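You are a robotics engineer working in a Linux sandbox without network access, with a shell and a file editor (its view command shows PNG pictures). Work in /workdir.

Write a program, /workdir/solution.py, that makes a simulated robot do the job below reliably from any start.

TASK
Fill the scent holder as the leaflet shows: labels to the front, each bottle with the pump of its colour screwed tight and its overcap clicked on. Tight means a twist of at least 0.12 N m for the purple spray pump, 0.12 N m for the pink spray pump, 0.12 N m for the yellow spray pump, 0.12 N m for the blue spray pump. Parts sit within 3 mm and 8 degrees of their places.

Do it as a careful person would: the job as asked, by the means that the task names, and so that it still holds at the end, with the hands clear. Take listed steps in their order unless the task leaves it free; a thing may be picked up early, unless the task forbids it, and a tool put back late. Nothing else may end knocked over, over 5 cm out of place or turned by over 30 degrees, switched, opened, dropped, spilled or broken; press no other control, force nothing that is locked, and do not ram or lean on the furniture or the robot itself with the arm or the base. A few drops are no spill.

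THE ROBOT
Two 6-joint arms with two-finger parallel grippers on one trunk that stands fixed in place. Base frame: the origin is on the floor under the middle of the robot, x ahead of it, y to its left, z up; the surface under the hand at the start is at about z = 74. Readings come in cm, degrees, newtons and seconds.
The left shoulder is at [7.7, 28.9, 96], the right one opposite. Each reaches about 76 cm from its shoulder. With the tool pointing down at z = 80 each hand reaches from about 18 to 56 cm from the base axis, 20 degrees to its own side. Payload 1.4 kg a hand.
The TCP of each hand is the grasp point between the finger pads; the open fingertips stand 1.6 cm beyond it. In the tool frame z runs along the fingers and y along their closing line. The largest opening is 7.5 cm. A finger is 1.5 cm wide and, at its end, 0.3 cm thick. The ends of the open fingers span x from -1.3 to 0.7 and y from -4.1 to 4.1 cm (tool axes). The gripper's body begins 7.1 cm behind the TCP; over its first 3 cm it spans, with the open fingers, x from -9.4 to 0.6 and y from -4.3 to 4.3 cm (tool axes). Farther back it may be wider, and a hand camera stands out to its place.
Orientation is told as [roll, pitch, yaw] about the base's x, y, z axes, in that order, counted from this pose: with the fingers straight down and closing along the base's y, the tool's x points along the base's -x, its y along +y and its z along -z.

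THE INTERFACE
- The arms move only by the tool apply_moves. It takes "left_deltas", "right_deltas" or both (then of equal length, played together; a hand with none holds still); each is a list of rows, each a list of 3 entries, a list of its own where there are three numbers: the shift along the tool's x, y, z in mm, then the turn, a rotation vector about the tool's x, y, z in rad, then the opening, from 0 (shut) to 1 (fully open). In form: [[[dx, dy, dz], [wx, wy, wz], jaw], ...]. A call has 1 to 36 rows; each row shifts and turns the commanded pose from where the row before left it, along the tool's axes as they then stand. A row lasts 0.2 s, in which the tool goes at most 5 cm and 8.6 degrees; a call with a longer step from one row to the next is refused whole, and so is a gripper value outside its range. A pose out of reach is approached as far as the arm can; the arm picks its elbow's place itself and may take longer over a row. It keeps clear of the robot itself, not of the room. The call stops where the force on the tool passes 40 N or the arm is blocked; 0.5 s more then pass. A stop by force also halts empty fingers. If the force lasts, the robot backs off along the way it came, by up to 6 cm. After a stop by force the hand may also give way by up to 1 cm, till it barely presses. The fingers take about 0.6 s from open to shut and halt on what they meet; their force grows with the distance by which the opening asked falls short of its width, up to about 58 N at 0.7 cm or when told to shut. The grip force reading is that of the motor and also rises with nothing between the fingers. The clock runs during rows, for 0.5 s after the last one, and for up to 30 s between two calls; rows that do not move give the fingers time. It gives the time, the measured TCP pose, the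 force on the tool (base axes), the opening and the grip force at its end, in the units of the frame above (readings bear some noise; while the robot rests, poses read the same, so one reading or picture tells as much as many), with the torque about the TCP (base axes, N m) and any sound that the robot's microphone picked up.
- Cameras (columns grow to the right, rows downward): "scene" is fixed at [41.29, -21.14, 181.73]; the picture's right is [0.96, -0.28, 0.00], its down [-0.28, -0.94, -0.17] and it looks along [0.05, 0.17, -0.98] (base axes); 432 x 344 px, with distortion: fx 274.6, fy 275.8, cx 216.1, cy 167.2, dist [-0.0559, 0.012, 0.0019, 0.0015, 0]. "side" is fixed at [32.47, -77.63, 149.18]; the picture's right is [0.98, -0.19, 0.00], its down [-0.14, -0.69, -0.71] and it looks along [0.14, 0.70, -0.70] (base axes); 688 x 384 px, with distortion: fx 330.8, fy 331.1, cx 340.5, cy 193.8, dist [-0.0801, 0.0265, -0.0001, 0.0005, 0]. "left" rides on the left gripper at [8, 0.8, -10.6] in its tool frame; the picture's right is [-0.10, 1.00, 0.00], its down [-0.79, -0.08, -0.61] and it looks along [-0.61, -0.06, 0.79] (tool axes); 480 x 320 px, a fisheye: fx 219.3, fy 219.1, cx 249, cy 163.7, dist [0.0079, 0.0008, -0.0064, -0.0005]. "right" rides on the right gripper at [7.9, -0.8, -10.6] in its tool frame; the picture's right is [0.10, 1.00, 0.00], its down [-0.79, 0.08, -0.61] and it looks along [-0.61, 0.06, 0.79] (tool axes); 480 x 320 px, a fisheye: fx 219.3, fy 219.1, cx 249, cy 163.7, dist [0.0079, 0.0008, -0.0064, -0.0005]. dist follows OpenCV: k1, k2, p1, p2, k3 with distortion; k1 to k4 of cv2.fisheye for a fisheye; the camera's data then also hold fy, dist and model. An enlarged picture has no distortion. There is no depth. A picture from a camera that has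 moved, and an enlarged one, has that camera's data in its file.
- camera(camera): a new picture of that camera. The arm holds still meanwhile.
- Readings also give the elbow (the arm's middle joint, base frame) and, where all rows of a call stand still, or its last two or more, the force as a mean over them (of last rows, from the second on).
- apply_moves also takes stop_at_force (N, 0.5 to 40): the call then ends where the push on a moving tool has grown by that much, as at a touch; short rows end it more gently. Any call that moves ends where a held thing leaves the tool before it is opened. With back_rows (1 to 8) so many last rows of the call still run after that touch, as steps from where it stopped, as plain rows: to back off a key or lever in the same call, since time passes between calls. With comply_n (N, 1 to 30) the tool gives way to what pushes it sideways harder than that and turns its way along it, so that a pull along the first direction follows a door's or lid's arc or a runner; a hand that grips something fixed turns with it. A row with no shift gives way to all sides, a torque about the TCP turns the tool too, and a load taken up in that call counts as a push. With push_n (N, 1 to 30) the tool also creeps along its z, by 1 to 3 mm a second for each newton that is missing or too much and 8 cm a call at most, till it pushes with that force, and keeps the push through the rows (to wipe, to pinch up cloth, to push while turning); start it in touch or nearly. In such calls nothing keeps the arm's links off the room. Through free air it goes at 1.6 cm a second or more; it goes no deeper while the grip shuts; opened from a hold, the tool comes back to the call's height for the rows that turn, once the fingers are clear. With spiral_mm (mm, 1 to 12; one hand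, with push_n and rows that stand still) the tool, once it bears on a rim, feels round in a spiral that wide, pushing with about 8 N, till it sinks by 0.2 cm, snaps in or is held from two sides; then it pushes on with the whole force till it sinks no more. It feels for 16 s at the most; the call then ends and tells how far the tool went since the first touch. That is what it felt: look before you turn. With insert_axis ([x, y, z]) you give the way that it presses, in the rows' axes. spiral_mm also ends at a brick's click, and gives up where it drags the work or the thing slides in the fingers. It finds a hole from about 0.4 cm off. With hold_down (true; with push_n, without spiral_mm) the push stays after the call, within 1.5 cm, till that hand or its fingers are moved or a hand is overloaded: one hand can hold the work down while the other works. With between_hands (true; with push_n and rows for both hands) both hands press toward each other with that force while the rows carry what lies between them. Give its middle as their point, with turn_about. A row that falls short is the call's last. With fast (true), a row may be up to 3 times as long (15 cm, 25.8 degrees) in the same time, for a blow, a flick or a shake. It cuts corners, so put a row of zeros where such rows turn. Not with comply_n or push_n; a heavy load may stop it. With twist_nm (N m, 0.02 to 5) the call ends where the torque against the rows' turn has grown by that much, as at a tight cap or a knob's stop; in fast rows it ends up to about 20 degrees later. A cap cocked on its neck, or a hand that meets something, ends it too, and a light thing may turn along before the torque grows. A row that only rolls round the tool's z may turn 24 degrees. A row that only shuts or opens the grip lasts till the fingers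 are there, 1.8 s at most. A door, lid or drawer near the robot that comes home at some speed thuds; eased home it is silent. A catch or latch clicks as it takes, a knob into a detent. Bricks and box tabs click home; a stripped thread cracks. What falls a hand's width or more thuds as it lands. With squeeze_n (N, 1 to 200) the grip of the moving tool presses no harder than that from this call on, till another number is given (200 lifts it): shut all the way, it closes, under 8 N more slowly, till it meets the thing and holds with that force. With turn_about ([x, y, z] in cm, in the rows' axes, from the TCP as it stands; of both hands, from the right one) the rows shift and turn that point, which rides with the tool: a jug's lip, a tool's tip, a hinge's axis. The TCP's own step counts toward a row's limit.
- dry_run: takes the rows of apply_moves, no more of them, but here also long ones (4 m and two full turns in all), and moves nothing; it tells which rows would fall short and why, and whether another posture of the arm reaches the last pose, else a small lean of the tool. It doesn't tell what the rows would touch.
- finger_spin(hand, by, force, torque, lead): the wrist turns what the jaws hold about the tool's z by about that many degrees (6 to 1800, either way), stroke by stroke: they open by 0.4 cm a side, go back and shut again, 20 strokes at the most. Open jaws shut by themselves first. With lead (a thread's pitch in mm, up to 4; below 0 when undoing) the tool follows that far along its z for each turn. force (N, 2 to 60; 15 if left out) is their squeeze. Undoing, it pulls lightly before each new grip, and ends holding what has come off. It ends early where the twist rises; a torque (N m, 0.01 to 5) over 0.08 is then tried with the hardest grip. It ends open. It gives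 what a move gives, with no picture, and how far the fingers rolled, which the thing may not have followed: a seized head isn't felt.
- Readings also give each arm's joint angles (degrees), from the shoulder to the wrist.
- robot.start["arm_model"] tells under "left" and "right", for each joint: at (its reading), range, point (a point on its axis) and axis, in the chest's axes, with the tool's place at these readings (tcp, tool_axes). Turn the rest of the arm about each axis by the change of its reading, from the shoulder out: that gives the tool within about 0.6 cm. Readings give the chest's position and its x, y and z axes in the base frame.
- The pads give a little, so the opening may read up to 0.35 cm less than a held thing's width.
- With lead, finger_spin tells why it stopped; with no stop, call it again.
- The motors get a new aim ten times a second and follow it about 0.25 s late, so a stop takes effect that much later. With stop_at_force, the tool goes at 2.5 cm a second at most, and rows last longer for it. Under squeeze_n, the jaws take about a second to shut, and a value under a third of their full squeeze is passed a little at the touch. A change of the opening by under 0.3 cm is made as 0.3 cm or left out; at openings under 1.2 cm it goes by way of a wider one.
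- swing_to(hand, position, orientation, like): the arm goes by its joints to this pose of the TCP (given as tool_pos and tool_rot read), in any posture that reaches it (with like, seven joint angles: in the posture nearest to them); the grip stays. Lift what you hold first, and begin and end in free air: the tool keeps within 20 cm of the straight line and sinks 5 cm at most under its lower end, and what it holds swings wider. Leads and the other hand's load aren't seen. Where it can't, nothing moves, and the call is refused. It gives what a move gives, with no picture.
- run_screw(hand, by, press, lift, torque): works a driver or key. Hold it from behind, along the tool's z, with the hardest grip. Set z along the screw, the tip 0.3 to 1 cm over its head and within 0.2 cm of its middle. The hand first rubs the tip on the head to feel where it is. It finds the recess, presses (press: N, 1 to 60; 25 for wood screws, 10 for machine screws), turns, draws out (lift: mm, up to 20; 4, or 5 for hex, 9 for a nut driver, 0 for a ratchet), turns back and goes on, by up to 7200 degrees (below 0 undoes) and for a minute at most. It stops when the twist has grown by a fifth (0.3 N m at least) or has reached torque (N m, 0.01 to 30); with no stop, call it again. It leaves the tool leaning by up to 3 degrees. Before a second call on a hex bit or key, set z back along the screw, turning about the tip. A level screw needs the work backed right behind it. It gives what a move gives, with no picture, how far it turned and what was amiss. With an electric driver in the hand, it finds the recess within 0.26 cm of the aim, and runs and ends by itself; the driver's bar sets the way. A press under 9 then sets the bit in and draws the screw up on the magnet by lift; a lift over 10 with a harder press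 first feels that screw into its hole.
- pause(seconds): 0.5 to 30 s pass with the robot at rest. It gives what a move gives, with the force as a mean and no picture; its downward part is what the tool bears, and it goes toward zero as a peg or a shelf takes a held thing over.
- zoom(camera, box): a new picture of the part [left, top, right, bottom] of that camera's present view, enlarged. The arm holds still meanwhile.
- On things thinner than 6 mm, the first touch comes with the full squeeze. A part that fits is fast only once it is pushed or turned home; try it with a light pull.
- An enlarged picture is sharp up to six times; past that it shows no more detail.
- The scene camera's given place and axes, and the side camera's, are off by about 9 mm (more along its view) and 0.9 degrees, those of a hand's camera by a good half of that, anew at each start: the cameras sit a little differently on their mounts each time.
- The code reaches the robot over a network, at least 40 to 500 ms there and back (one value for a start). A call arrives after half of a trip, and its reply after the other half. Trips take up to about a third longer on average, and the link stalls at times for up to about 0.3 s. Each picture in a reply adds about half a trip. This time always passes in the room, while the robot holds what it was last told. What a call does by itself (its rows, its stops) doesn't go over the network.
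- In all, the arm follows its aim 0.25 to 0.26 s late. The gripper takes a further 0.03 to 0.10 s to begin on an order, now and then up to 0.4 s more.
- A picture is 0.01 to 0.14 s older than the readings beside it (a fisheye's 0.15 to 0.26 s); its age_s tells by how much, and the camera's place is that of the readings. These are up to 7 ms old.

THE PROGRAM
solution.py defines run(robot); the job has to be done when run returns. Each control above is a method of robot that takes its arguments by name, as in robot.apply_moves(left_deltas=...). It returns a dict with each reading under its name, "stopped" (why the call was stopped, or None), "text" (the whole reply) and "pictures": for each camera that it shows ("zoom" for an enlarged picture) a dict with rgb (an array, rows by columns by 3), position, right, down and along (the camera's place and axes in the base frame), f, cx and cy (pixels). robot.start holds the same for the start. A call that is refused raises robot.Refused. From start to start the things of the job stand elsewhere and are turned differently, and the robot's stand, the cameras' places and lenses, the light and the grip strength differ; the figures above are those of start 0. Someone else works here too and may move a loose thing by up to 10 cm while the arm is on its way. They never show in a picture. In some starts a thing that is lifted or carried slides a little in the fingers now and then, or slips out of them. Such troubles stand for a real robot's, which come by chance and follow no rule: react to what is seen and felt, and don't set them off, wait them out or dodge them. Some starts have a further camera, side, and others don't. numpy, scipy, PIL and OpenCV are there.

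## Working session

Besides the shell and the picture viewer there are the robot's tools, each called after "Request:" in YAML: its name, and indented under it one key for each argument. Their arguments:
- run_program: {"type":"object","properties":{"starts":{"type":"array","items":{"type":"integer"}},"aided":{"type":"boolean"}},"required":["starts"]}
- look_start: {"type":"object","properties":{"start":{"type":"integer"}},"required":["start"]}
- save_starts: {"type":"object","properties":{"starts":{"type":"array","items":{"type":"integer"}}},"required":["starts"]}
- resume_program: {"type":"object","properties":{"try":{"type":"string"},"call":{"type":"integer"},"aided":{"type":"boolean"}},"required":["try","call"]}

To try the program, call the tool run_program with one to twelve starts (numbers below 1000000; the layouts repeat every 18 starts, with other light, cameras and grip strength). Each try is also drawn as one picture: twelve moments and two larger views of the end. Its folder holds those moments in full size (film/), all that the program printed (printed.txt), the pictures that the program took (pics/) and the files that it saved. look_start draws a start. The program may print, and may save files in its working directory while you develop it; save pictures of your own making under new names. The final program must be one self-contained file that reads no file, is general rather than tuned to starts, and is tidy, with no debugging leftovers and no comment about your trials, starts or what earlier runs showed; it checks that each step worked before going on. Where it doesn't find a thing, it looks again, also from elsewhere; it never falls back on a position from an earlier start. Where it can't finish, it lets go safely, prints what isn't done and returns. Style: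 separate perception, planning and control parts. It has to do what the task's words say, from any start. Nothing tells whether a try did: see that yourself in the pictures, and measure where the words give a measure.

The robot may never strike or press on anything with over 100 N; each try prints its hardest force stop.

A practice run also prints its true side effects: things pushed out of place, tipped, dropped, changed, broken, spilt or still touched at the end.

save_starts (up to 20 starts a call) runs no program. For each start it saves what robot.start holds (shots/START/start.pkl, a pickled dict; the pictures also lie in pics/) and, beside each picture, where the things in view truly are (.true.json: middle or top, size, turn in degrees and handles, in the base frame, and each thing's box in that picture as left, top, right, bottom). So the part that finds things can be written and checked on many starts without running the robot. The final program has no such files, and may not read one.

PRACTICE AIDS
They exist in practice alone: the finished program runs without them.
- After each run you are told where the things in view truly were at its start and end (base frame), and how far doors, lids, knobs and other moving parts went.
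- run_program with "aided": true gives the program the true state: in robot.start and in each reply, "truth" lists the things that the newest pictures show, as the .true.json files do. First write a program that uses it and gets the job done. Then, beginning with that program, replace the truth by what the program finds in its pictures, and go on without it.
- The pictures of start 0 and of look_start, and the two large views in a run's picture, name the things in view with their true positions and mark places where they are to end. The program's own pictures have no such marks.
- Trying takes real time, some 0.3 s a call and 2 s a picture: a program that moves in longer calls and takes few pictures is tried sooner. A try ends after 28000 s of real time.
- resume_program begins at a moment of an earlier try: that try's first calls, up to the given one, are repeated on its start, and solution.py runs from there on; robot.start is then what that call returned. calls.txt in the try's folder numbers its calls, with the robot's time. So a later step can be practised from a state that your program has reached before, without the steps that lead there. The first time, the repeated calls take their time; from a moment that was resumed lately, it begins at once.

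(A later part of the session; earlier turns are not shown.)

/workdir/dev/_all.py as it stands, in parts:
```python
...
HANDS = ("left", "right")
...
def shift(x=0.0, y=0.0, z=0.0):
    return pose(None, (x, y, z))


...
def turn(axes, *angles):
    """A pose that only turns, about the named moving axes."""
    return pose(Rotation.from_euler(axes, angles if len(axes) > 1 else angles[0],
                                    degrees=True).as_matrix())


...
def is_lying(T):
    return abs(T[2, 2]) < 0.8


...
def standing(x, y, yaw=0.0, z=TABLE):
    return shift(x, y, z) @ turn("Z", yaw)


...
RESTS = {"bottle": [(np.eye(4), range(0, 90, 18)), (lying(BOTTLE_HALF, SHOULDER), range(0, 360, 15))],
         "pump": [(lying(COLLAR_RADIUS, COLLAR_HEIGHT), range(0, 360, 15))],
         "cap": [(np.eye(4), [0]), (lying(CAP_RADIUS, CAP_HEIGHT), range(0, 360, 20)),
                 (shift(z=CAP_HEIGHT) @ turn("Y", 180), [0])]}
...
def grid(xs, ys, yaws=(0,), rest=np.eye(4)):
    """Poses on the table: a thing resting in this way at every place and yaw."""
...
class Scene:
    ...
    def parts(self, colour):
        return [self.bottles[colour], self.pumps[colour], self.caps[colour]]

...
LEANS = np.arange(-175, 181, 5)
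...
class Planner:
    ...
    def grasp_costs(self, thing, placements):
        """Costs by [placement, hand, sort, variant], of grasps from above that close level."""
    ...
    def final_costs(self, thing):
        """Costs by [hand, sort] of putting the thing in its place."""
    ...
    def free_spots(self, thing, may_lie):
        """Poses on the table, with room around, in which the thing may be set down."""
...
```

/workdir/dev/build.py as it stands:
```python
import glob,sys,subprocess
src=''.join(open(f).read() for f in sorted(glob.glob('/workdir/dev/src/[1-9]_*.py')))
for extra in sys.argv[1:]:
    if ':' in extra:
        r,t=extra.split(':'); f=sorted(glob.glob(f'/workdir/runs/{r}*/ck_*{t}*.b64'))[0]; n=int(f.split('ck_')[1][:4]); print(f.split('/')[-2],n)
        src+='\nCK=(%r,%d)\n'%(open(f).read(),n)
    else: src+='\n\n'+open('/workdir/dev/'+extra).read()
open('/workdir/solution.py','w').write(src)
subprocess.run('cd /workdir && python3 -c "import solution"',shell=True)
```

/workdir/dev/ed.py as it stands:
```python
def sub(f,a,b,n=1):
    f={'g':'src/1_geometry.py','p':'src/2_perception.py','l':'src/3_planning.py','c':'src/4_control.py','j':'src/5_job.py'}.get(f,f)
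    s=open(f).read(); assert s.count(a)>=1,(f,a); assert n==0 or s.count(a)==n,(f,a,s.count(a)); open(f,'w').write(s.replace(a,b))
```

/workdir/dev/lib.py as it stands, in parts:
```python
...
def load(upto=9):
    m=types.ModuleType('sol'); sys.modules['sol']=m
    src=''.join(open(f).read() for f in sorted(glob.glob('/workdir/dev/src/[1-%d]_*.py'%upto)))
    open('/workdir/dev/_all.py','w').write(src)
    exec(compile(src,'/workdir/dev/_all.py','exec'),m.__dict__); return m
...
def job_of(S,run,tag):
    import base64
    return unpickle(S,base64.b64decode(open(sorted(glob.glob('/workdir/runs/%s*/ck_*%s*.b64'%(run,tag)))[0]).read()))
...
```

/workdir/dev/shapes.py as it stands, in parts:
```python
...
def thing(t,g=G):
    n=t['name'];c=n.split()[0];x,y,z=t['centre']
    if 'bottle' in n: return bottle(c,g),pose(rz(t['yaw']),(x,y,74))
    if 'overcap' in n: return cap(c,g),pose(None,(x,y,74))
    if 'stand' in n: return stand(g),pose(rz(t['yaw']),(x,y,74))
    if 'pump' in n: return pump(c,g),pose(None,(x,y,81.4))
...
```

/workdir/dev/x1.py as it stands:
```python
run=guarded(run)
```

```bash
cd /workdir/dev; cat > t24.py <<'EOF'
import lib,time,numpy as np,sys,copy
S=lib.load()
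from sol import *
np.set_printoptions(precision=1,suppress=True,linewidth=200)
def show(name,c,kind):
    for h,row in zip(HANDS,c):
        ok=np.nonzero(np.isfinite(row))[0]
        print('  ',name,h,[((int(LEANS[k//4]),int(k%4*90)) if kind=='bottle' else int(LEANS[k]),round(float(row[k]),1)) for k in ok])
def case(step,tag,ri,xy,yaw,roll=0):
    job=lib.job_of(S,'037_start0',tag); sc=job.scene; P=job.planner
    t=sc.parts('pink')[step]; t.pose=standing(*xy,yaw)@RESTS[t.kind][ri][0]@turn('Z',roll)
    print(t,xy,yaw)
    show('now',P.grasp_costs(t,[t.pose])[0].min(-1),t.kind)
    if step: show('final',P.final_costs(t),t.kind)
    spots=P.free_spots(t,True); c=P.grasp_costs(t,spots).min(-1); ly=np.array([is_lying(s) for s in spots])
    if step: show('lying',c[ly].min(0),t.kind)
case(0,'purplebottle',1,(53.4,14.8),-23)
case(0,'purplebottle',1,(34,22),-127)
case(0,'purplebottle',1,(42,40),-7)
case(0,'purplebottle',1,(37,19),30)
case(1,'purplepump',0,(60.5,-17.5),153)
case(2,'purplecap',1,(61,-44),-49)
case(2,'purplecap',1,(61,7),54)
case(2,'purplecap',2,(47.9,-29),54)
case(2,'purplecap',2,(38.8,-6),54)
EOF
python3 t24.py
```

```text
pink bottle (53.4, 14.8) -23
   now left [((100, 0), 0.4), ((105, 0), 0.0), ((110, 0), 0.0), ((115, 0), 0.1), ((120, 0), 0.1), ((125, 0), 0.2)]
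   now right []
pink bottle (34, 22) -127
   now left [((-135, 180), 3.0), ((-130, 180), 2.7), ((-125, 180), 2.6), ((-120, 180), 2.6), ((-115, 180), 2.6), ((-110, 180), 2.5), ((-105, 180), 2.5), ((-100, 180), 2.5), ((-95, 180), 2.5), ((-90, 180), 0.0), ((-85, 180), 0.0), ((-80, 180), 0.1), ((-75, 180), 0.2)]
   now right []
pink bottle (42, 40) -7
   now left [((75, 0), 2.9), ((80, 0), 2.6), ((85, 0), 2.5), ((90, 0), 0.0), ((95, 0), 0.0), ((100, 0), 0.0), ((105, 0), 0.0), ((110, 0), 0.0), ((115, 0), 0.1), ((120, 0), 0.1), ((125, 0), 0.1), ((130, 0), 0.2), ((135, 0), 0.4), ((140, 0), 0.6)]
   now right []
pink bottle (37, 19) 30
   now left [((95, 0), 0.4)]
   now right []
pink pump (60.5, -17.5) 153
   now left []
   now right []
   final left [(20, 0.2), (25, 0.1), (30, 0.1), (35, 0.1), (40, 0.2), (45, 0.2), (50, 0.3), (55, 0.3), (60, 0.4), (65, 0.4)]
   final right [(15, 0.1), (20, 0.0), (25, 0.1), (30, 0.1), (35, 0.1), (40, 0.2), (45, 0.2), (50, 0.3), (55, 0.3), (60, 0.4), (65, 0.4)]
   lying left [(-130, 3.3), (-125, 2.9), (-120, 2.9), (-115, 2.8), (-110, 2.8), (-105, 2.7), (-100, 2.7), (-95, 2.7), (-90, 0.2), (-85, 0.2), (-80, 0.2), (-75, 0.2), (-70, 0.3), (-65, 0.3), (-60, 0.3), (-55, 0.4), (-50, 0.4), (-45, 0.4), (50, 3.3), (55, 2.9), (60, 2.9), (65, 2.8), (70, 2.8), (75, 2.7), (80, 2.7), (85, 2.7), (90, 0.2), (95, 0.2), (100, 0.2), (105, 0.2), (110, 0.3), (115, 0.3), (120, 0.3), (125, 0.4), (130, 0.4), (135, 0.4)]
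   lying right [(-130, 3.3), (-125, 2.9), (-120, 2.9), (-115, 2.8), (-110, 2.8), (-105, 2.7), (-100, 2.7), (-95, 2.7), (-90, 0.2), (-85, 0.2), (-80, 0.2), (-75, 0.2), (-70, 0.3), (-65, 0.3), (-60, 0.3), (-55, 0.4), (-50, 0.4), (-45, 0.4), (50, 3.3), (55, 2.9), (60, 2.9), (65, 2.8), (70, 2.8), (75, 2.7), (80, 2.7), (85, 2.7), (90, 0.2), (95, 0.2), (100, 0.2), (105, 0.2), (110, 0.3), (115, 0.3), (120, 0.3), (125, 0.4), (130, 0.4), (135, 0.4)]
pink cap (61, -44) -49
   now left []
   now right []
   final left [(20, 0.1), (25, 0.1), (30, 0.1), (35, 0.1), (40, 0.2), (45, 0.2), (50, 0.3), (55, 0.3), (60, 0.3), (65, 0.4)]
   final right [(0, 0.8), (10, 0.6), (15, 0.0), (20, 0.0), (25, 0.1), (30, 0.1), (35, 0.1), (40, 0.2), (45, 0.2), (50, 0.3), (55, 0.3), (60, 0.3), (65, 0.4)]
   lying left [(-130, 3.6), (-125, 3.1), (-120, 3.0), (-115, 2.9), (-110, 2.9), (-105, 2.9), (-100, 2.8), (-95, 2.8), (-90, 0.3), (-85, 0.3), (-80, 0.4), (-75, 0.4), (-70, 0.4), (-65, 0.4), (-60, 0.4), (-55, 0.5), (-50, 0.5), (-45, 0.6), (50, 3.6), (55, 3.1), (60, 3.0), (65, 2.9), (70, 2.9), (75, 2.9), (80, 2.8), (85, 2.8), (90, 0.3), (95, 0.3), (100, 0.4), (105, 0.4), (110, 0.4), (115, 0.4), (120, 0.4), (125, 0.5), (130, 0.5), (135, 0.6)]
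   lying right [(-130, 3.6), (-125, 3.1), (-120, 3.0), (-115, 2.9), (-110, 2.9), (-105, 2.9), (-100, 2.8), (-95, 2.8), (-90, 0.3), (-85, 0.3), (-80, 0.4), (-75, 0.4), (-70, 0.4), (-65, 0.4), (-60, 0.4), (-55, 0.5), (-50, 0.5), (-45, 0.6), (50, 3.6), (55, 3.1), (60, 3.0), (65, 2.9), (70, 2.9), (75, 2.9), (80, 2.8), (85, 2.8), (90, 0.3), (95, 0.3), (100, 0.4), (105, 0.4), (110, 0.4), (115, 0.4), (120, 0.4), (125, 0.5), (130, 0.5), (135, 0.6)]
pink cap (61, 7) 54
   now left []
   now right []
   final left [(20, 0.1), (25, 0.1), (30, 0.1), (35, 0.1), (40, 0.2), (45, 0.2), (50, 0.3), (55, 0.3), (60, 0.3), (65, 0.4)]
   final right [(0, 0.8), (10, 0.6), (15, 0.0), (20, 0.0), (25, 0.1), (30, 0.1), (35, 0.1), (40, 0.2), (45, 0.2), (50, 0.3), (55, 0.3), (60, 0.3), (65, 0.4)]
   lying left [(-130, 3.6), (-125, 3.1), (-120, 3.0), (-115, 2.9), (-110, 2.9), (-105, 2.9), (-100, 2.8), (-95, 2.8), (-90, 0.3), (-85, 0.3), (-80, 0.4), (-75, 0.4), (-70, 0.4), (-65, 0.4), (-60, 0.4), (-55, 0.5), (-50, 0.5), (-45, 0.6), (50, 3.6), (55, 3.1), (60, 3.0), (65, 2.9), (70, 2.9), (75, 2.9), (80, 2.8), (85, 2.8), (90, 0.3), (95, 0.3), (100, 0.4), (105, 0.4), (110, 0.4), (115, 0.4), (120, 0.4), (125, 0.5), (130, 0.5), (135, 0.6)]
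   lying right [(-130, 3.6), (-125, 3.1), (-120, 3.0), (-115, 2.9), (-110, 2.9), (-105, 2.9), (-100, 2.8), (-95, 2.8), (-90, 0.3), (-85, 0.3), (-80, 0.4), (-75, 0.4), (-70, 0.4), (-65, 0.4), (-60, 0.4), (-55, 0.5), (-50, 0.5), (-45, 0.6), (50, 3.6), (55, 3.1), (60, 3.0), (65, 2.9), (70, 2.9), (75, 2.9), (80, 2.8), (85, 2.8), (90, 0.3), (95, 0.3), (100, 0.4), (105, 0.4), (110, 0.4), (115, 0.4), (120, 0.4), (125, 0.5), (130, 0.5), (135, 0.6)]
pink cap (47.9, -29) 54
   now left []
   now right [(-175, 0.5), (-170, 0.5), (-165, 0.5), (-160, 0.5), (-155, 0.6), (-150, 0.6), (-145, 0.6), (-140, 0.7), (-135, 0.7), (140, 4.3), (145, 3.6), (150, 3.5), (155, 3.5), (160, 3.7), (165, 3.3), (170, 3.0), (175, 3.0), (180, 0.5)]
   final left [(20, 0.1), (25, 0.1), (30, 0.1), (35, 0.1), (40, 0.2), (45, 0.2), (50, 0.3), (55, 0.3), (60, 0.3), (65, 0.4)]
   final right [(0, 0.8), (10, 0.6), (15, 0.0), (20, 0.0), (25, 0.1), (30, 0.1), (35, 0.1), (40, 0.2), (45, 0.2), (50, 0.3), (55, 0.3), (60, 0.3), (65, 0.4)]
   lying left [(-130, 3.6), (-125, 3.1), (-120, 3.0), (-115, 2.9), (-110, 2.9), (-105, 2.9), (-100, 2.8), (-95, 2.8), (-90, 0.3), (-85, 0.3), (-80, 0.4), (-75, 0.4), (-70, 0.4), (-65, 0.4), (-60, 0.4), (-55, 0.5), (-50, 0.5), (-45, 0.6), (50, 3.6), (55, 3.1), (60, 3.0), (65, 2.9), (70, 2.9), (75, 2.9), (80, 2.8), (85, 2.8), (90, 0.3), (95, 0.3), (100, 0.4), (105, 0.4), (110, 0.4), (115, 0.4), (120, 0.4), (125, 0.5), (130, 0.5), (135, 0.6)]
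   lying right [(-130, 3.6), (-125, 3.1), (-120, 3.0), (-115, 2.9), (-110, 2.9), (-105, 2.9), (-100, 2.8), (-95, 2.8), (-90, 0.3), (-85, 0.3), (-80, 0.4), (-75, 0.4), (-70, 0.4), (-65, 0.4), (-60, 0.4), (-55, 0.5), (-50, 0.5), (-45, 0.6), (50, 3.6), (55, 3.1), (60, 3.0), (65, 2.9), (70, 2.9), (75, 2.9), (80, 2.8), (85, 2.8), (90, 0.3), (95, 0.3), (100, 0.4), (105, 0.4), (110, 0.4), (115, 0.4), (120, 0.4), (125, 0.5), (130, 0.5), (135, 0.6)]
pink cap (38.8, -6) 54
   now left [(-175, 0.7), (-170, 0.7), (-160, 1.2), (-155, 0.6), (-150, 0.6), (-145, 0.6), (-140, 0.7), (-135, 0.7), (140, 4.1), (145, 3.4), (150, 3.2), (155, 3.1), (160, 3.1), (165, 3.2), (170, 3.2), (175, 3.2), (180, 0.7)]
   now right [(-175, 0.7), (-170, 0.7), (-160, 1.2), (-155, 0.6), (-150, 0.6), (-145, 0.6), (-140, 0.7), (-135, 0.7), (140, 4.1), (145, 3.4), (150, 3.2), (155, 3.1), (160, 3.1), (165, 3.0), (170, 3.1), (175, 3.1), (180, 0.6)]
   final left [(20, 0.1), (25, 0.1), (30, 0.1), (35, 0.1), (40, 0.2), (45, 0.2), (50, 0.3), (55, 0.3), (60, 0.3), (65, 0.4)]
   final right [(0, 0.8), (10, 0.6), (15, 0.0), (20, 0.0), (25, 0.1), (30, 0.1), (35, 0.1), (40, 0.2), (45, 0.2), (50, 0.3), (55, 0.3), (60, 0.3), (65, 0.4)]
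   lying left [(-130, 3.6), (-125, 3.1), (-120, 3.0), (-115, 2.9), (-110, 2.9), (-105, 2.9), (-100, 2.8), (-95, 2.8), (-90, 0.3), (-85, 0.3), (-80, 0.4), (-75, 0.4), (-70, 0.4), (-65, 0.4), (-60, 0.4), (-55, 0.5), (-50, 0.5), (-45, 0.6), (50, 3.6), (55, 3.1), (60, 3.0), (65, 2.9), (70, 2.9), (75, 2.9), (80, 2.8), (85, 2.8), (90, 0.3), (95, 0.3), (100, 0.4), (105, 0.4), (110, 0.4), (115, 0.4), (120, 0.4), (125, 0.5), (130, 0.5), (135, 0.6)]
   lying right [(-130, 3.6), (-125, 3.1), (-120, 3.0), (-115, 2.9), (-110, 2.9), (-105, 2.9), (-100, 2.8), (-95, 2.8), (-90, 0.3), (-85, 0.3), (-80, 0.4), (-75, 0.4), (-70, 0.4), (-65, 0.4), (-60, 0.4), (-55, 0.5), (-50, 0.5), (-45, 0.6), (50, 3.6), (55, 3.1), (60, 3.0), (65, 2.9), (70, 2.9), (75, 2.9), (80, 2.8), (85, 2.8), (90, 0.3), (95, 0.3), (100, 0.4), (105, 0.4), (110, 0.4), (115, 0.4), (120, 0.4), (125, 0.5), (130, 0.5), (135, 0.6)]
```

```bash
cd /workdir/dev; cat > e4.py <<'EOF'
from ed import sub
sub('l','''        spots = []
        for rest, _ in RESTS[thing.kind][:2]:
            if may_lie or not is_lying(rest):
                yaws = range(0, 360, 15) if is_lying(rest) or thing.kind == "bottle" else [0]
                spots += list(grid((32, 37, 42), np.arange(-30, 31, 6), yaws, rest))
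''','''        spots, xs, ys = [], (32, 37, 42), np.arange(-30, 31, 6)
        square = thing.kind == "bottle"
        for rest, _ in RESTS[thing.kind][:2]:
            if not is_lying(rest):
                spots += list(grid(xs, ys, range(0, 360, 15) if square else [0], rest))
            elif may_lie:
                for roll in range(0, 360, 90) if square else [0]:
                    spots += list(grid(xs, ys, range(0, 360, 30 if square else 15),
                                       shift(z=0.3) @ rest @ turn("Z", roll)))
''')
EOF
python3 e4.py; python3 t23.py; python3 build.py dbg.py x1.py
```

```text
pink bottle xyz [59.1 37.6 76.1] yaw -142 lean 90 axis [-0.78 -0.62  0.  ]
     left xyz [54.2 33.7 76.7] head 38 lean 45 | xyz [ 32. -12.  74.] yaw -135 lean 0 2.9s
     right xyz [ 31.8 -12.2  80.5] head 45 lean 15 | final xyz [46.4 -2.7 81.3] head 90 lean 15 0.0s
pink bottle xyz [49.8 16.4 76.1] yaw 67 lean 90 axis [ 0.92 -0.4   0.  ]
     left xyz [54.7 14.3 77. ] head -23 lean 15 | xyz [37.  -2.1 76.4] yaw -0 lean 90 3.3s
     right xyz [37.  -8.3 77. ] head 90 lean 45 | xyz [ 37. -18.  74.] yaw 180 lean 0 3.1s
     right xyz [ 36.8 -18.   80.5] head -0 lean 15 | final xyz [46.4 -2.7 81.3] head 90 lean 15 0.0s
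pink bottle xyz [26.3 31.3 76.1] yaw -78 lean 90 axis [0.98 0.21 0.  ]
     left xyz [32.1 32.6 76.9] head 12 lean 25 | final xyz [45.6 -2.5 80.8] head 0 lean 65 0.0s
pink bottle xyz [36.3 25.  76.1] yaw -37 lean 90 axis [-0.6 -0.8  0. ]
     left xyz [32.9 20.5 77. ] head 53 lean 0 | xyz [35.4 -7.9 76.4] yaw -120 lean 90 2.5s
     right xyz [30.  -4.8 77. ] head -30 lean 45 | xyz [ 37. -18.  74.] yaw 180 lean 0 2.8s
     right xyz [ 36.8 -18.   80.5] head -0 lean 15 | final xyz [46.4 -2.7 81.3] head 90 lean 15 0.0s
pink bottle xyz [38.4 40.3 76.1] yaw 144 lean 90 axis [ 0.99 -0.12  0.  ]
     left xyz [43.6 39.7 76.9] head -7 lean 25 | xyz [ 30.1 -14.6  76.4] yaw 91 lean 90 2.6s
     right xyz [ 33.1 -20.   77.1] head -60 lean 40 | final xyz [46.4 -3.2 81. ] head 90 lean 50 0.0s
pink bottle xyz [38.2 25.3 76.1] yaw -81 lean 90 axis [-0.99 -0.16  0.  ]
     right xyz [32.  24.3 76.7] head 9 lean 50 | xyz [ 42. -30.  74.] yaw 165 lean 0 2.5s
     right xyz [ 41.8 -29.9  80.5] head -15 lean 15 | final xyz [46.4 -2.7 81.3] head 90 lean 15 0.0s
pink bottle xyz [33.9 17.3 76.1] yaw -60 lean 90 axis [0.86 0.5  0.  ]
     left xyz [38.7 20.1 77. ] head 30 lean 5 | xyz [37.  20.1 76.4] yaw -0 lean 90 2.5s
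     left xyz [37.  26.3 77.1] head 90 lean 40 | final xyz [45.7 -2.5 81. ] head 0 lean 50 0.0s
pink pump xyz [56.6 -2.5 75.4] yaw 86 lean 90 axis [0.07 1.   0.  ]
     left xyz [56.7 -0.7 76. ] head 86 lean 40 | final xyz [46.4 -1.8 85.1] head -90 lean 50 0.1s
pink pump xyz [ 34.6 -19.5  75.4] yaw -73 lean 90 axis [ 0.29 -0.96  0.  ]
     right xyz [ 35.  -21.   76.2] head -73 lean 25 | final xyz [46.4 -1.7 84.9] head -90 lean 65 0.1s
pink pump xyz [ 38.  -42.6  75.4] yaw 146 lean 90 axis [-0.83  0.56  0.  ]
     right xyz [ 37.  -41.9  76.2] head -34 lean 5 | xyz [ 37.2 -24.8  75.6] yaw 105 lean 90 1.1s
     right xyz [ 36.8 -23.1  76.4] head 105 lean 35 | final xyz [46.4 -1.7 85. ] head -90 lean 55 0.1s
pink pump xyz [ 37.  -39.6  75.4] yaw -151 lean 90 axis [-0.88 -0.48  0.  ]
     right xyz [ 35.5 -40.5  76.1] head -151 lean 35 | final xyz [46.4 -1.7 85. ] head -90 lean 55 1.1s
pink pump xyz [39.3 -8.8 75.4] yaw 72 lean 90 axis [0.31 0.95 0.  ]
     right xyz [39.5 -8.3 76. ] head 72 lean 45 | xyz [31.4 11.4 75.6] yaw 45 lean 90 1.1s
     left xyz [32.7 12.7 76.4] head 45 lean 35 | final xyz [46.4 -1.7 85. ] head -90 lean 55 0.1s
pink pump xyz [ 61.2 -17.9  75.4] yaw 153 lean 90 axis [-0.89  0.45  0.  ]
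    FAIL pink pump no hand can bring the pink pump to its place
pink pump xyz [33.  -4.6 75.4] yaw -26 lean 90 axis [ 0.9  -0.44  0.  ]
     left xyz [34.  -5.1 76.2] head -26 lean 5 | xyz [31.4  5.4 75.6] yaw 45 lean 90 1.1s
     left xyz [32.7  6.7 76.4] head 45 lean 35 | final xyz [46.4 -1.7 85. ] head -90 lean 55 0.1s
pink cap xyz [ 60.  -43.1  75.2] yaw -49 lean 90 axis [ 0.65 -0.76  0.  ]
    FAIL pink cap no hand can bring the pink cap to its place
pink cap xyz [60.5  6.4 75.2] yaw 54 lean 90 axis [0.59 0.8  0.  ]
    FAIL pink cap no hand can bring the pink cap to its place
pink cap xyz [60.5  5.3 75.2] yaw -64 lean 90 axis [ 0.44 -0.9   0.  ]
     left xyz [61.   4.1 75.9] head -64 lean 40 | xyz [41.6 31.4 75.5] yaw -75 lean 90 2.7s
     left xyz [42.2 29.2 76.3] head -75 lean 30 | final xyz [46.4 -1.7 87.2] head -90 lean 60 0.1s
pink cap xyz [ 44.9 -30.8  75.2] yaw -71 lean 90 axis [ 0.32 -0.95  0.  ]
     right xyz [ 45.4 -32.4  76.1] head -71 lean 15 | xyz [30.7 11.2 75.5] yaw 30 lean 90 2.7s
     left xyz [32.7 12.4 76.3] head 30 lean 30 | final xyz [46.4 -1.7 87.2] head -90 lean 60 0.1s
pink cap xyz [ 61.  -30.   75.2] yaw -166 lean 90 axis [-0.97 -0.24  0.  ]
    FAIL pink cap no hand can bring the pink cap to its place
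pink cap xyz [ 51.9 -11.5  75.2] yaw 10 lean 90 axis [0.98 0.18 0.  ]
     right xyz [ 53.7 -11.2  76.1] head 10 lean 10 | xyz [30.7 11.2 75.5] yaw 30 lean 90 3.0s
     left xyz [32.7 12.4 76.3] head 30 lean 30 | final xyz [46.4 -1.7 87.2] head -90 lean 60 0.1s
pink cap xyz [ 37.1 -30.7  75.2] yaw -40 lean 90 axis [ 0.76 -0.65  0.  ]
     right xyz [ 38.6 -32.   76.1] head -40 lean 0 | xyz [30.9  4.9 75.5] yaw 45 lean 90 2.9s
     left xyz [32.6  6.6 76.3] head 45 lean 30 | final xyz [46.4 -1.7 87.2] head -90 lean 60 0.1s
pink cap xyz [ 37.2 -38.1  77. ] yaw -76 lean 180 axis [-0.  0. -1.]
    FAIL pink cap no hand can bring the pink cap to its place
pink cap xyz [ 47.9 -29.1  77. ] yaw -31 lean 180 axis [-0.  0. -1.]
    FAIL pink cap no hand can bring the pink cap to its place
pink cap xyz [ 56.2 -10.5  77. ] yaw 165 lean 180 axis [ 0. -0. -1.]
    FAIL pink cap no hand can bring the pink cap to its place
pink cap xyz [ 59.1 -42.6  77. ] yaw 116 lean 180 axis [ 0. -0. -1.]
    FAIL pink cap no hand can bring the pink cap to its place
pink cap xyz [ 41.7 -40.7  77. ] yaw 55 lean 180 axis [-0. -0. -1.]
    FAIL pink cap no hand can bring the pink cap to its place
pink cap xyz [38.8 -6.4 77. ] yaw 160 lean 180 axis [ 0. -0. -1.]
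    FAIL pink cap no hand can bring the pink cap to its place
pink cap xyz [34.1  2.6 77. ] yaw -159 lean 180 axis [ 0.  0. -1.]
    FAIL pink cap no hand can bring the pink cap to its place
```

Request:
run_program:
  starts: [1,2,3,4,5,6,7,8,9,10,11,12]

```text
start 1: the program ran to its end; ended at 2591 s after 1305 calls; force stops 0; side effects: none; picture: runs/038_start1/film.png
truly, at the start (base frame, cm): purple scent bottle middle [66.8, 29.3, 78.9], turned -93.0 degrees; pink scent bottle middle [40.2, 13.3, 78.9], turned -84.0 degrees; yellow scent bottle middle [40.2, 26.4, 78.9], turned -107.0 degrees; blue scent bottle middle [47.2, 16.7, 78.9], turned -72.0 degrees; purple spray pump middle [57.4, -42.5, 80.0], turned -71.0 degrees; purple overcap middle [39.3, -38.2, 75.5], turned -68.0 degrees; pink spray pump middle [53.8, -31.9, 80.0], turned -71.0 degrees; pink overcap middle [34.2, -41.7, 75.5], turned -66.0 degrees; yellow spray pump middle [59.2, -47.8, 80.0], turned -71.0 degrees; yellow overcap middle [43.5, -31.0, 75.5], turned 150.0 degrees; blue spray pump middle [55.6, -37.2, 80.0], turned -71.0 degrees; blue overcap middle [41.7, -44.2, 75.5], turned -90.0 degrees; pump stand middle [56.5, -39.8, 77.7], turned -71.0 degrees
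truly, at the end (base frame, cm): purple scent bottle middle [48.0, 4.8, 79.7], turned -92.0 degrees; pink scent bottle middle [48.0, -2.4, 79.7], turned -93.0 degrees; yellow scent bottle middle [48.0, -9.6, 79.7], turned -92.0 degrees; blue scent bottle middle [48.0, -16.8, 79.7], turned -93.0 degrees; purple spray pump middle [48.0, 4.8, 81.9], turned 15.0 degrees; purple overcap middle [48.0, 4.8, 86.4], turned 59.0 degrees; pink spray pump middle [48.0, -2.4, 81.9], turned 19.0 degrees; pink overcap middle [48.0, -2.4, 86.4], turned -79.0 degrees; yellow spray pump middle [48.0, -9.6, 81.9], turned -70.0 degrees; yellow overcap middle [48.0, -9.6, 86.4], turned -105.0 degrees; blue spray pump middle [48.0, -16.8, 81.9], turned -62.0 degrees; blue overcap middle [48.0, -16.8, 86.4], turned -128.0 degrees; pump stand middle [56.5, -39.8, 77.7], turned -71.0 degrees
The holder is filled.

start 2: the program ran to its end; ended at 2975 s after 1479 calls; force stops 0; side effects: none; picture: runs/038_start2/film.png
truly, at the start (base frame, cm): purple scent bottle middle [60.9, 31.0, 78.9], turned -6.0 degrees; pink scent bottle middle [35.0, 25.5, 78.9], turned 174.0 degrees; yellow scent bottle middle [52.6, 33.4, 78.9], turned -40.0 degrees; blue scent bottle middle [45.7, 22.7, 78.9], turned -97.0 degrees; purple spray pump middle [58.2, -31.1, 80.0], turned -88.0 degrees; purple overcap middle [40.6, -26.6, 75.5], turned -113.0 degrees; pink spray pump middle [57.7, -19.9, 80.0], turned -88.0 degrees; pink overcap middle [34.6, -35.1, 75.5], turned -59.0 degrees; yellow spray pump middle [58.4, -36.7, 80.0], turned -88.0 degrees; yellow overcap middle [37.5, -15.2, 75.5], turned -104.0 degrees; blue spray pump middle [58.0, -25.5, 80.0], turned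 -88.0 degrees; blue overcap middle [36.1, -26.7, 75.5], turned -83.0 degrees; pump stand middle [58.1, -28.3, 77.7], turned -88.0 degrees
truly, at the end (base frame, cm): purple scent bottle middle [47.9, 9.8, 79.7], turned -90.0 degrees; pink scent bottle middle [47.9, 2.5, 79.7], turned -90.0 degrees; yellow scent bottle middle [48.0, -4.6, 79.7], turned -93.0 degrees; blue scent bottle middle [48.0, -11.8, 79.7], turned -92.0 degrees; purple spray pump middle [47.9, 9.8, 82.5], turned -26.0 degrees; purple overcap middle [40.6, -26.6, 75.5], turned -113.0 degrees; pink spray pump middle [47.9, 2.5, 82.5], turned -38.0 degrees; pink overcap middle [34.6, -35.1, 75.5], turned -59.0 degrees; yellow spray pump middle [48.0, -4.6, 81.9], turned -90.0 degrees; yellow overcap middle [48.0, -4.6, 86.4], turned -107.0 degrees; blue spray pump middle [48.0, -11.8, 81.9], turned -94.0 degrees; blue overcap middle [48.0, -11.8, 86.4], turned -63.0 degrees
Not done: the purple pump (the purple pump is not in its place).
Not done: the purple cap.
Not done: the pink pump (the pink pump is not in its place).
Not done: the pink cap.

start 3: the program ran to its end; ended at 2639 s after 1409 calls; force stops 0; side effects: none; picture: runs/038_start3/film.png
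truly, at the start (base frame, cm): purple scent bottle middle [57.9, 32.4, 78.9], turned -32.0 degrees; pink scent bottle middle [44.6, 19.3, 78.9], turned -133.0 degrees; yellow scent bottle middle [35.3, 15.0, 78.9], turned -148.0 degrees; blue scent bottle middle [60.6, 21.0, 78.9], turned -12.0 degrees; purple spray pump middle [56.5, -42.1, 80.0], turned -85.0 degrees; purple overcap middle [38.5, -36.3, 75.5], turned -83.0 degrees; pink spray pump middle [55.6, -30.9, 80.0], turned -85.0 degrees; pink overcap middle [37.6, -42.7, 75.5], turned -94.0 degrees; yellow spray pump middle [57.0, -47.6, 80.0], turned -85.0 degrees; yellow overcap middle [38.4, -16.0, 75.5], turned 101.0 degrees; blue spray pump middle [56.1, -36.5, 80.0], turned -85.0 degrees; blue overcap middle [42.9, -34.5, 75.5], turned -8.0 degrees; pump stand middle [56.3, -39.3, 77.7], turned -85.0 degrees
truly, at the end (base frame, cm): purple scent bottle middle [47.9, 4.8, 79.7], turned -92.0 degrees; pink scent bottle middle [48.0, -2.4, 79.7], turned -92.0 degrees; yellow scent bottle middle [48.0, -9.6, 79.7], turned -93.0 degrees; blue scent bottle middle [32.2, -6.3, 78.9], turned -151.0 degrees; purple spray pump middle [47.9, 4.8, 81.9], turned -42.0 degrees; purple overcap middle [47.9, 4.8, 86.4], turned -96.0 degrees; pink spray pump middle [48.0, -2.4, 81.9], turned -69.0 degrees; pink overcap middle [48.0, -2.4, 86.4], turned -125.0 degrees; yellow spray pump middle [48.0, -9.6, 81.9], turned -69.0 degrees; yellow overcap middle [48.0, -9.6, 86.4], turned 74.0 degrees; blue spray pump middle [56.1, -36.5, 80.0], turned -85.0 degrees; blue overcap middle [42.9, -34.5, 75.5], turned -8.0 degrees; pump stand middle [56.3, -39.3, 77.7], turned -85.0 degrees
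Not done: the blue bottle (the right arm was stopped: stopped in row 8 (right hand): the held thing left the tool; the commanded pose is now the measured one).
Not done: the blue pump.
Not done: the blue cap.

start 4: the program ran to its end; ended at 2406 s after 1313 calls; force stops 0; side effects: none; picture: runs/038_start4/film.png
truly, at the start (base frame, cm): purple scent bottle middle [61.7, 31.0, 78.9], turned -95.0 degrees; pink scent bottle middle [38.5, 21.3, 78.9], turned -119.0 degrees; yellow scent bottle middle [43.0, 29.0, 78.9], turned -120.0 degrees; blue scent bottle middle [49.6, 20.9, 78.9], turned -133.0 degrees; purple spray pump middle [55.6, -37.8, 80.0], turned -78.0 degrees; purple overcap middle [38.8, -33.7, 75.5], turned -99.0 degrees; pink spray pump middle [53.3, -26.8, 80.0], turned -78.0 degrees; pink overcap middle [32.9, -44.6, 75.5], turned -79.0 degrees; yellow spray pump middle [56.7, -43.3, 80.0], turned -78.0 degrees; yellow overcap middle [37.9, -26.7, 75.5], turned -127.0 degrees; blue spray pump middle [54.4, -32.3, 80.0], turned -78.0 degrees; blue overcap middle [32.8, -32.9, 75.5], turned 121.0 degrees; pump stand middle [55.0, -35.1, 77.7], turned -78.0 degrees
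truly, at the end (base frame, cm): purple scent bottle middle [48.0, 9.8, 79.7], turned -93.0 degrees; pink scent bottle middle [48.0, 2.6, 79.7], turned -93.0 degrees; yellow scent bottle middle [48.0, -4.6, 79.7], turned -93.0 degrees; blue scent bottle middle [48.0, -11.8, 79.7], turned -92.0 degrees; purple spray pump middle [48.0, 9.8, 81.9], turned -53.0 degrees; purple overcap middle [48.0, 9.8, 86.4], turned 30.0 degrees; pink spray pump middle [48.0, 2.6, 81.9], turned 7.0 degrees; pink overcap middle [48.0, 2.6, 86.4], turned 60.0 degrees; yellow spray pump middle [48.0, -4.6, 81.9], turned -61.0 degrees; yellow overcap middle [48.0, -4.6, 86.4], turned -2.0 degrees; blue spray pump middle [48.0, -11.8, 81.9], turned -100.0 degrees; blue overcap middle [48.0, -11.8, 86.4], turned -115.0 degrees; pump stand middle [55.0, -35.1, 77.7], turned -78.0 degrees
The holder is filled.

start 5: the program ran to its end; ended at 2287 s after 1232 calls; force stops 0; side effects: none; picture: runs/038_start5/film.png
truly, at the start (base frame, cm): purple scent bottle middle [58.0, 30.3, 78.9], turned -61.0 degrees; pink scent bottle middle [39.7, 20.8, 78.9], turned -90.0 degrees; yellow scent bottle middle [37.3, 36.1, 78.9], turned -55.0 degrees; blue scent bottle middle [48.0, 25.0, 78.9], turned -151.0 degrees; purple spray pump middle [58.5, -39.2, 80.0], turned -63.0 degrees; purple overcap middle [37.8, -20.1, 75.5], turned -83.0 degrees; pink spray pump middle [53.5, -29.2, 80.0], turned -63.0 degrees; pink overcap middle [34.7, -38.2, 75.5], turned -119.0 degrees; yellow spray pump middle [61.0, -44.2, 80.0], turned -63.0 degrees; yellow overcap middle [51.5, -19.6, 75.5], turned -51.0 degrees; blue spray pump middle [56.0, -34.2, 80.0], turned -63.0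 degrees; blue overcap middle [35.7, -29.0, 75.5], turned -109.0 degrees; pump stand middle [57.3, -36.7, 77.7], turned -63.0 degrees
truly, at the end (base frame, cm): purple scent bottle middle [48.0, 9.8, 79.7], turned -93.0 degrees; pink scent bottle middle [48.0, 2.6, 79.7], turned -93.0 degrees; yellow scent bottle middle [48.0, -4.6, 79.7], turned -92.0 degrees; blue scent bottle middle [48.0, -11.8, 79.7], turned -93.0 degrees; purple spray pump middle [48.0, 9.8, 81.9], turned -62.0 degrees; purple overcap middle [48.0, 9.8, 86.4], turned 16.0 degrees; pink spray pump middle [48.0, 2.6, 81.9], turned -51.0 degrees; pink overcap middle [48.0, 2.6, 86.4], turned 15.0 degrees; yellow spray pump middle [48.0, -4.6, 81.9], turned -57.0 degrees; yellow overcap middle [48.0, -4.6, 86.4], turned -42.0 degrees; blue spray pump middle [48.0, -11.8, 81.9], turned 12.0 degrees; blue overcap middle [48.0, -11.8, 86.4], turned 0.0 degrees; pump stand middle [57.3, -36.7, 77.7], turned -63.0 degrees
The holder is filled.

start 6: the program ran to its end; ended at 2420 s after 1219 calls; force stops 0; side effects: none; picture: runs/038_start6/film.png
truly, at the start (base frame, cm): purple scent bottle middle [53.6, 33.5, 78.9], turned -49.0 degrees; pink scent bottle middle [57.8, 7.2, 78.9], turned -90.0 degrees; yellow scent bottle middle [45.7, 17.9, 78.9], turned -179.0 degrees; blue scent bottle middle [57.1, 17.4, 78.9], turned -87.0 degrees; purple spray pump middle [53.9, -41.7, 80.0], turned -90.0 degrees; purple overcap middle [41.2, -24.7, 75.5], turned -74.0 degrees; pink spray pump middle [53.8, -30.5, 80.0], turned -90.0 degrees; pink overcap middle [35.0, -39.9, 75.5], turned -116.0 degrees; yellow spray pump middle [53.9, -47.3, 80.0], turned -90.0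 degrees; yellow overcap middle [43.1, -29.6, 75.5], turned -119.0 degrees; blue spray pump middle [53.9, -36.1, 80.0], turned -90.0 degrees; blue overcap middle [36.4, -31.8, 75.5], turned -82.0 degrees; pump stand middle [53.9, -38.9, 77.7], turned -90.0 degrees
truly, at the end (base frame, cm): purple scent bottle middle [48.0, 4.8, 79.7], turned -92.0 degrees; pink scent bottle middle [48.0, -2.4, 79.7], turned -93.0 degrees; yellow scent bottle middle [48.0, -9.6, 79.7], turned -92.0 degrees; blue scent bottle middle [48.0, -16.8, 79.7], turned -92.0 degrees; purple spray pump middle [48.0, 4.8, 81.9], turned 15.0 degrees; purple overcap middle [48.0, 4.8, 86.4], turned -128.0 degrees; pink spray pump middle [48.0, -2.4, 81.9], turned -58.0 degrees; pink overcap middle [48.0, -2.4, 86.4], turned 12.0 degrees; yellow spray pump middle [48.0, -9.6, 81.9], turned -77.0 degrees; yellow overcap middle [48.0, -9.6, 86.4], turned -141.0 degrees; blue spray pump middle [48.0, -16.8, 81.9], turned -64.0 degrees; blue overcap middle [48.0, -16.8, 86.4], turned -4.0 degrees; pump stand middle [53.9, -38.9, 77.7], turned -90.0 degrees
The holder is filled.

start 7: the program ran to its end; ended at 2511 s after 1374 calls; force stops 0; side effects: none; picture: runs/038_start7/film.png
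truly, at the start (base frame, cm): purple scent bottle middle [62.0, 29.2, 78.9], turned -67.0 degrees; pink scent bottle middle [33.8, 14.1, 78.9], turned 148.0 degrees; yellow scent bottle middle [51.4, 29.1, 78.9], turned -20.0 degrees; blue scent bottle middle [51.7, 21.2, 78.9], turned 110.0 degrees; purple spray pump middle [52.8, -36.0, 80.0], turned -97.0 degrees; purple overcap middle [33.9, -17.8, 75.5], turned -65.0 degrees; pink spray pump middle [54.1, -24.9, 80.0], turned -97.0 degrees; pink overcap middle [38.9, -35.9, 75.5], turned -63.0 degrees; yellow spray pump middle [52.1, -41.6, 80.0], turned -97.0 degrees; yellow overcap middle [38.3, -23.9, 75.5], turned -83.0 degrees; blue spray pump middle [53.4, -30.5, 80.0], turned -97.0 degrees; blue overcap middle [43.4, -41.7, 75.5], turned -103.0 degrees; pump stand middle [53.1, -33.3, 77.7], turned -97.0 degrees
truly, at the end (base frame, cm): purple scent bottle middle [48.0, 9.8, 79.7], turned -92.0 degrees; pink scent bottle middle [48.0, 2.6, 79.7], turned -92.0 degrees; yellow scent bottle middle [48.0, -4.7, 79.7], turned -92.0 degrees; blue scent bottle middle [48.0, -11.8, 79.7], turned -93.0 degrees; purple spray pump middle [48.0, 9.8, 81.9], turned 22.0 degrees; purple overcap middle [48.0, 9.8, 86.4], turned -74.0 degrees; pink spray pump middle [48.0, 2.6, 81.9], turned -44.0 degrees; pink overcap middle [48.0, 2.6, 86.4], turned 63.0 degrees; yellow spray pump middle [48.0, -4.7, 81.9], turned -49.0 degrees; yellow overcap middle [48.0, -4.7, 86.4], turned -110.0 degrees; blue spray pump middle [48.0, -11.8, 81.9], turned -76.0 degrees; blue overcap middle [48.0, -11.8, 86.4], turned -84.0 degrees; pump stand middle [53.1, -33.3, 77.7], turned -97.0 degrees
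The holder is filled.

start 8: the program ran to its end; ended at 2277 s after 1251 calls; force stops 0; side effects: none; picture: runs/038_start8/film.png
truly, at the start (base frame, cm): purple scent bottle middle [70.0, 25.6, 78.9], turned -102.0 degrees; pink scent bottle middle [50.8, 30.3, 78.9], turned 113.0 degrees; yellow scent bottle middle [33.6, 27.3, 78.9], turned -45.0 degrees; blue scent bottle middle [60.5, 16.3, 78.9], turned 102.0 degrees; purple spray pump middle [54.2, -33.7, 80.0], turned -104.0 degrees; purple overcap middle [37.0, -23.3, 75.5], turned -125.0 degrees; pink spray pump middle [56.9, -22.9, 80.0], turned -104.0 degrees; pink overcap middle [33.5, -32.5, 75.5], turned -102.0 degrees; yellow spray pump middle [52.8, -39.2, 80.0], turned -104.0 degrees; yellow overcap middle [42.2, -6.7, 75.5], turned -52.0 degrees; blue spray pump middle [55.5, -28.3, 80.0], turned -104.0 degrees; blue overcap middle [39.4, -31.1, 75.5], turned -5.0 degrees; pump stand middle [54.8, -31.0, 77.7], turned -104.0 degrees
truly, at the end (base frame, cm): purple scent bottle middle [70.0, 25.6, 78.9], turned -102.0 degrees; pink scent bottle middle [48.0, 7.6, 79.7], turned -93.0 degrees; yellow scent bottle middle [48.0, 0.4, 79.7], turned -93.0 degrees; blue scent bottle middle [48.0, -6.8, 79.7], turned -92.0 degrees; purple spray pump middle [54.2, -33.7, 80.0], turned -104.0 degrees; purple overcap middle [37.0, -23.3, 75.5], turned -125.0 degrees; pink spray pump middle [48.0, 7.6, 81.9], turned -122.0 degrees; pink overcap middle [48.0, 7.6, 86.4], turned -153.0 degrees; yellow spray pump middle [48.0, 0.4, 81.9], turned -46.0 degrees; yellow overcap middle [48.0, 0.4, 86.4], turned -145.0 degrees; blue spray pump middle [48.0, -6.8, 81.9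], turned -103.0 degrees; blue overcap middle [48.0, -6.8, 86.4], turned 68.0 degrees; pump stand middle [54.8, -31.0, 77.7], turned -104.0 degrees
Not done: the purple bottle (no hand can bring the purple bottle to its place).
Not done: the purple pump.
Not done: the purple cap.

start 9: the program ran to its end; ended at 2479 s after 1278 calls; force stops 0; side effects: none; picture: runs/038_start9/film.png
truly, at the start (base frame, cm): purple scent bottle middle [65.6, 39.1, 78.9], turned -52.0 degrees; pink scent bottle middle [57.4, 17.8, 78.9], turned -133.0 degrees; yellow scent bottle middle [45.2, 37.0, 78.9], turned 56.0 degrees; blue scent bottle middle [48.8, 29.7, 78.9], turned 17.0 degrees; purple spray pump middle [63.7, -31.5, 80.0], turned -53.0 degrees; purple overcap middle [38.8, -13.5, 75.5], turned -74.0 degrees; pink spray pump middle [56.9, -22.6, 80.0], turned -53.0 degrees; pink overcap middle [47.4, -37.9, 75.5], turned 115.0 degrees; yellow spray pump middle [67.2, -36.0, 80.0], turned -53.0 degrees; yellow overcap middle [41.1, -21.1, 75.5], turned 146.0 degrees; blue spray pump middle [60.3, -27.1, 80.0], turned -53.0 degrees; blue overcap middle [47.7, -22.8, 75.5], turned -85.0 degrees; pump stand middle [62.0, -29.3, 77.7], turned -53.0 degrees
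truly, at the end (base frame, cm): purple scent bottle middle [48.0, 14.8, 79.7], turned -93.0 degrees; pink scent bottle middle [48.0, 7.6, 79.7], turned -92.0 degrees; yellow scent bottle middle [48.0, 0.4, 79.7], turned -92.0 degrees; blue scent bottle middle [48.0, -6.8, 79.7], turned -92.0 degrees; purple spray pump middle [48.0, 14.8, 81.9], turned -16.0 degrees; purple overcap middle [48.0, 14.8, 86.4], turned 8.0 degrees; pink spray pump middle [48.0, 7.6, 81.9], turned 24.0 degrees; pink overcap middle [48.0, 7.6, 86.4], turned -96.0 degrees; yellow spray pump middle [48.0, 0.4, 81.9], turned -66.0 degrees; yellow overcap middle [48.0, 0.4, 86.4], turned 138.0 degrees; blue spray pump middle [48.0, -6.8, 81.9], turned -59.0 degrees; blue overcap middle [48.0, -6.8, 86.4], turned -133.0 degrees
The holder is filled.

start 10: the program ran to its end; ended at 3306 s after 1643 calls; force stops 0; side effects: none; picture: runs/038_start10/film.png
truly, at the start (base frame, cm): purple scent bottle middle [55.6, 43.1, 78.9], turned -80.0 degrees; pink scent bottle middle [42.2, 26.6, 78.9], turned -133.0 degrees; yellow scent bottle middle [45.4, 33.7, 78.9], turned -91.0 degrees; blue scent bottle middle [66.5, 29.1, 78.9], turned 95.0 degrees; purple spray pump middle [57.9, -28.3, 80.0], turned -82.0 degrees; purple overcap middle [35.3, -26.2, 75.5], turned -72.0 degrees; pink spray pump middle [56.2, -17.2, 80.0], turned -82.0 degrees; pink overcap middle [32.8, -34.2, 75.5], turned -78.0 degrees; yellow spray pump middle [58.7, -33.8, 80.0], turned -82.0 degrees; yellow overcap middle [41.2, -9.4, 75.5], turned -72.0 degrees; blue spray pump middle [57.0, -22.7, 80.0], turned -82.0 degrees; blue overcap middle [48.8, -25.9, 75.5], turned -55.0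 degrees; pump stand middle [57.5, -25.5, 77.7], turned -82.0 degrees
truly, at the end (base frame, cm): purple scent bottle middle [48.0, 14.8, 79.7], turned -92.0 degrees; pink scent bottle middle [48.0, 7.6, 79.7], turned -90.0 degrees; yellow scent bottle middle [47.9, 0.3, 79.7], turned -90.0 degrees; blue scent bottle middle [48.0, -6.8, 79.7], turned -93.0 degrees; purple spray pump middle [48.0, 14.8, 81.9], turned -102.0 degrees; purple overcap middle [48.0, 14.8, 86.4], turned 19.0 degrees; pink spray pump middle [34.4, -13.6, 75.3], turned -31.0 degrees; pink overcap middle [32.8, -34.2, 75.5], turned -78.0 degrees; yellow spray pump middle [47.9, 0.3, 82.5], turned 131.0 degrees; yellow overcap middle [38.2, -13.3, 75.2], turned -141.0 degrees; blue spray pump middle [48.0, -6.8, 81.9], turned -57.0 degrees; blue overcap middle [48.0, -6.8, 86.4], turned 67.0 degrees
Not done: the pink pump (no hand can bring the pink pump to its place).
Not done: the pink cap.
Not done: the yellow pump (the yellow pump is not where it was).
Not done: the yellow cap.

start 11: the program ran to its end; ended at 2344 s after 1233 calls; force stops 0; side effects: none; picture: runs/038_start11/film.png
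truly, at the start (base frame, cm): purple scent bottle middle [57.5, 30.6, 78.9], turned -103.0 degrees; pink scent bottle middle [58.5, 9.6, 78.9], turned -101.0 degrees; yellow scent bottle middle [42.6, 24.9, 78.9], turned -42.0 degrees; blue scent bottle middle [52.4, 17.1, 78.9], turned -83.0 degrees; purple spray pump middle [55.6, -43.2, 80.0], turned -107.0 degrees; purple overcap middle [32.8, -26.3, 75.5], turned -98.0 degrees; pink spray pump middle [58.8, -32.5, 80.0], turned -107.0 degrees; pink overcap middle [31.4, -43.1, 75.5], turned -109.0 degrees; yellow spray pump middle [54.0, -48.6, 80.0], turned -107.0 degrees; yellow overcap middle [45.2, -34.9, 75.5], turned -76.0 degrees; blue spray pump middle [57.2, -37.9, 80.0], turned -107.0 degrees; blue overcap middle [38.8, -37.0, 75.5], turned 61.0 degrees; pump stand middle [56.4, -40.5, 77.7], turned -107.0 degrees
truly, at the end (base frame, cm): purple scent bottle middle [48.0, 4.8, 79.7], turned -93.0 degrees; pink scent bottle middle [48.0, -2.4, 79.7], turned -92.0 degrees; yellow scent bottle middle [48.0, -9.6, 79.7], turned -92.0 degrees; blue scent bottle middle [48.0, -16.8, 79.7], turned -93.0 degrees; purple spray pump middle [48.0, 4.8, 81.9], turned -37.0 degrees; purple overcap middle [48.0, 4.8, 86.4], turned 16.0 degrees; pink spray pump middle [48.0, -2.4, 81.9], turned -88.0 degrees; pink overcap middle [48.0, -2.4, 86.4], turned -144.0 degrees; yellow spray pump middle [48.0, -9.6, 81.9], turned -87.0 degrees; yellow overcap middle [48.0, -9.6, 86.4], turned -99.0 degrees; blue spray pump middle [48.0, -16.8, 81.9], turned -96.0 degrees; blue overcap middle [48.0, -16.8, 86.4], turned 15.0 degrees; pump stand middle [56.4, -40.5, 77.7], turned -107.0 degrees
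The holder is filled.

start 12: the program ran to its end; ended at 2596 s after 1405 calls; force stops 0; side effects: none; picture: runs/038_start12/film.png
truly, at the start (base frame, cm): purple scent bottle middle [58.4, 41.5, 78.9], turned -31.0 degrees; pink scent bottle middle [38.0, 24.7, 78.9], turned -50.0 degrees; yellow scent bottle middle [47.1, 32.6, 78.9], turned -93.0 degrees; blue scent bottle middle [55.1, 21.0, 78.9], turned -77.0 degrees; purple spray pump middle [60.5, -34.5, 80.0], turned -81.0 degrees; purple overcap middle [40.5, -20.5, 75.5], turned 22.0 degrees; pink spray pump middle [58.7, -23.5, 80.0], turned -81.0 degrees; pink overcap middle [46.3, -27.5, 75.5], turned -105.0 degrees; yellow spray pump middle [61.4, -40.0, 80.0], turned -81.0 degrees; yellow overcap middle [52.5, -14.9, 75.5], turned -100.0 degrees; blue spray pump middle [59.6, -29.0, 80.0], turned -81.0 degrees; blue overcap middle [40.4, -35.8, 75.5], turned -78.0 degrees; pump stand middle [60.1, -31.8, 77.7], turned -81.0 degrees
truly, at the end (base frame, cm): purple scent bottle middle [48.0, 14.8, 79.7], turned -93.0 degrees; pink scent bottle middle [48.0, 7.6, 79.7], turned -93.0 degrees; yellow scent bottle middle [48.0, 0.4, 79.7], turned -92.0 degrees; blue scent bottle middle [48.0, -6.8, 79.7], turned -92.0 degrees; purple spray pump middle [48.0, 14.8, 81.9], turned -55.0 degrees; purple overcap middle [48.0, 14.8, 86.4], turned 106.0 degrees; pink spray pump middle [48.0, 7.6, 81.9], turned -15.0 degrees; pink overcap middle [48.0, 7.6, 86.4], turned -153.0 degrees; yellow spray pump middle [48.0, 0.4, 81.9], turned -62.0 degrees; yellow overcap middle [48.0, 0.4, 86.4], turned -110.0 degrees; blue spray pump middle [48.0, -6.8, 81.9], turned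 -64.0 degrees; blue overcap middle [48.0, -6.8, 86.4], turned -87.0 degrees
The holder is filled.
```

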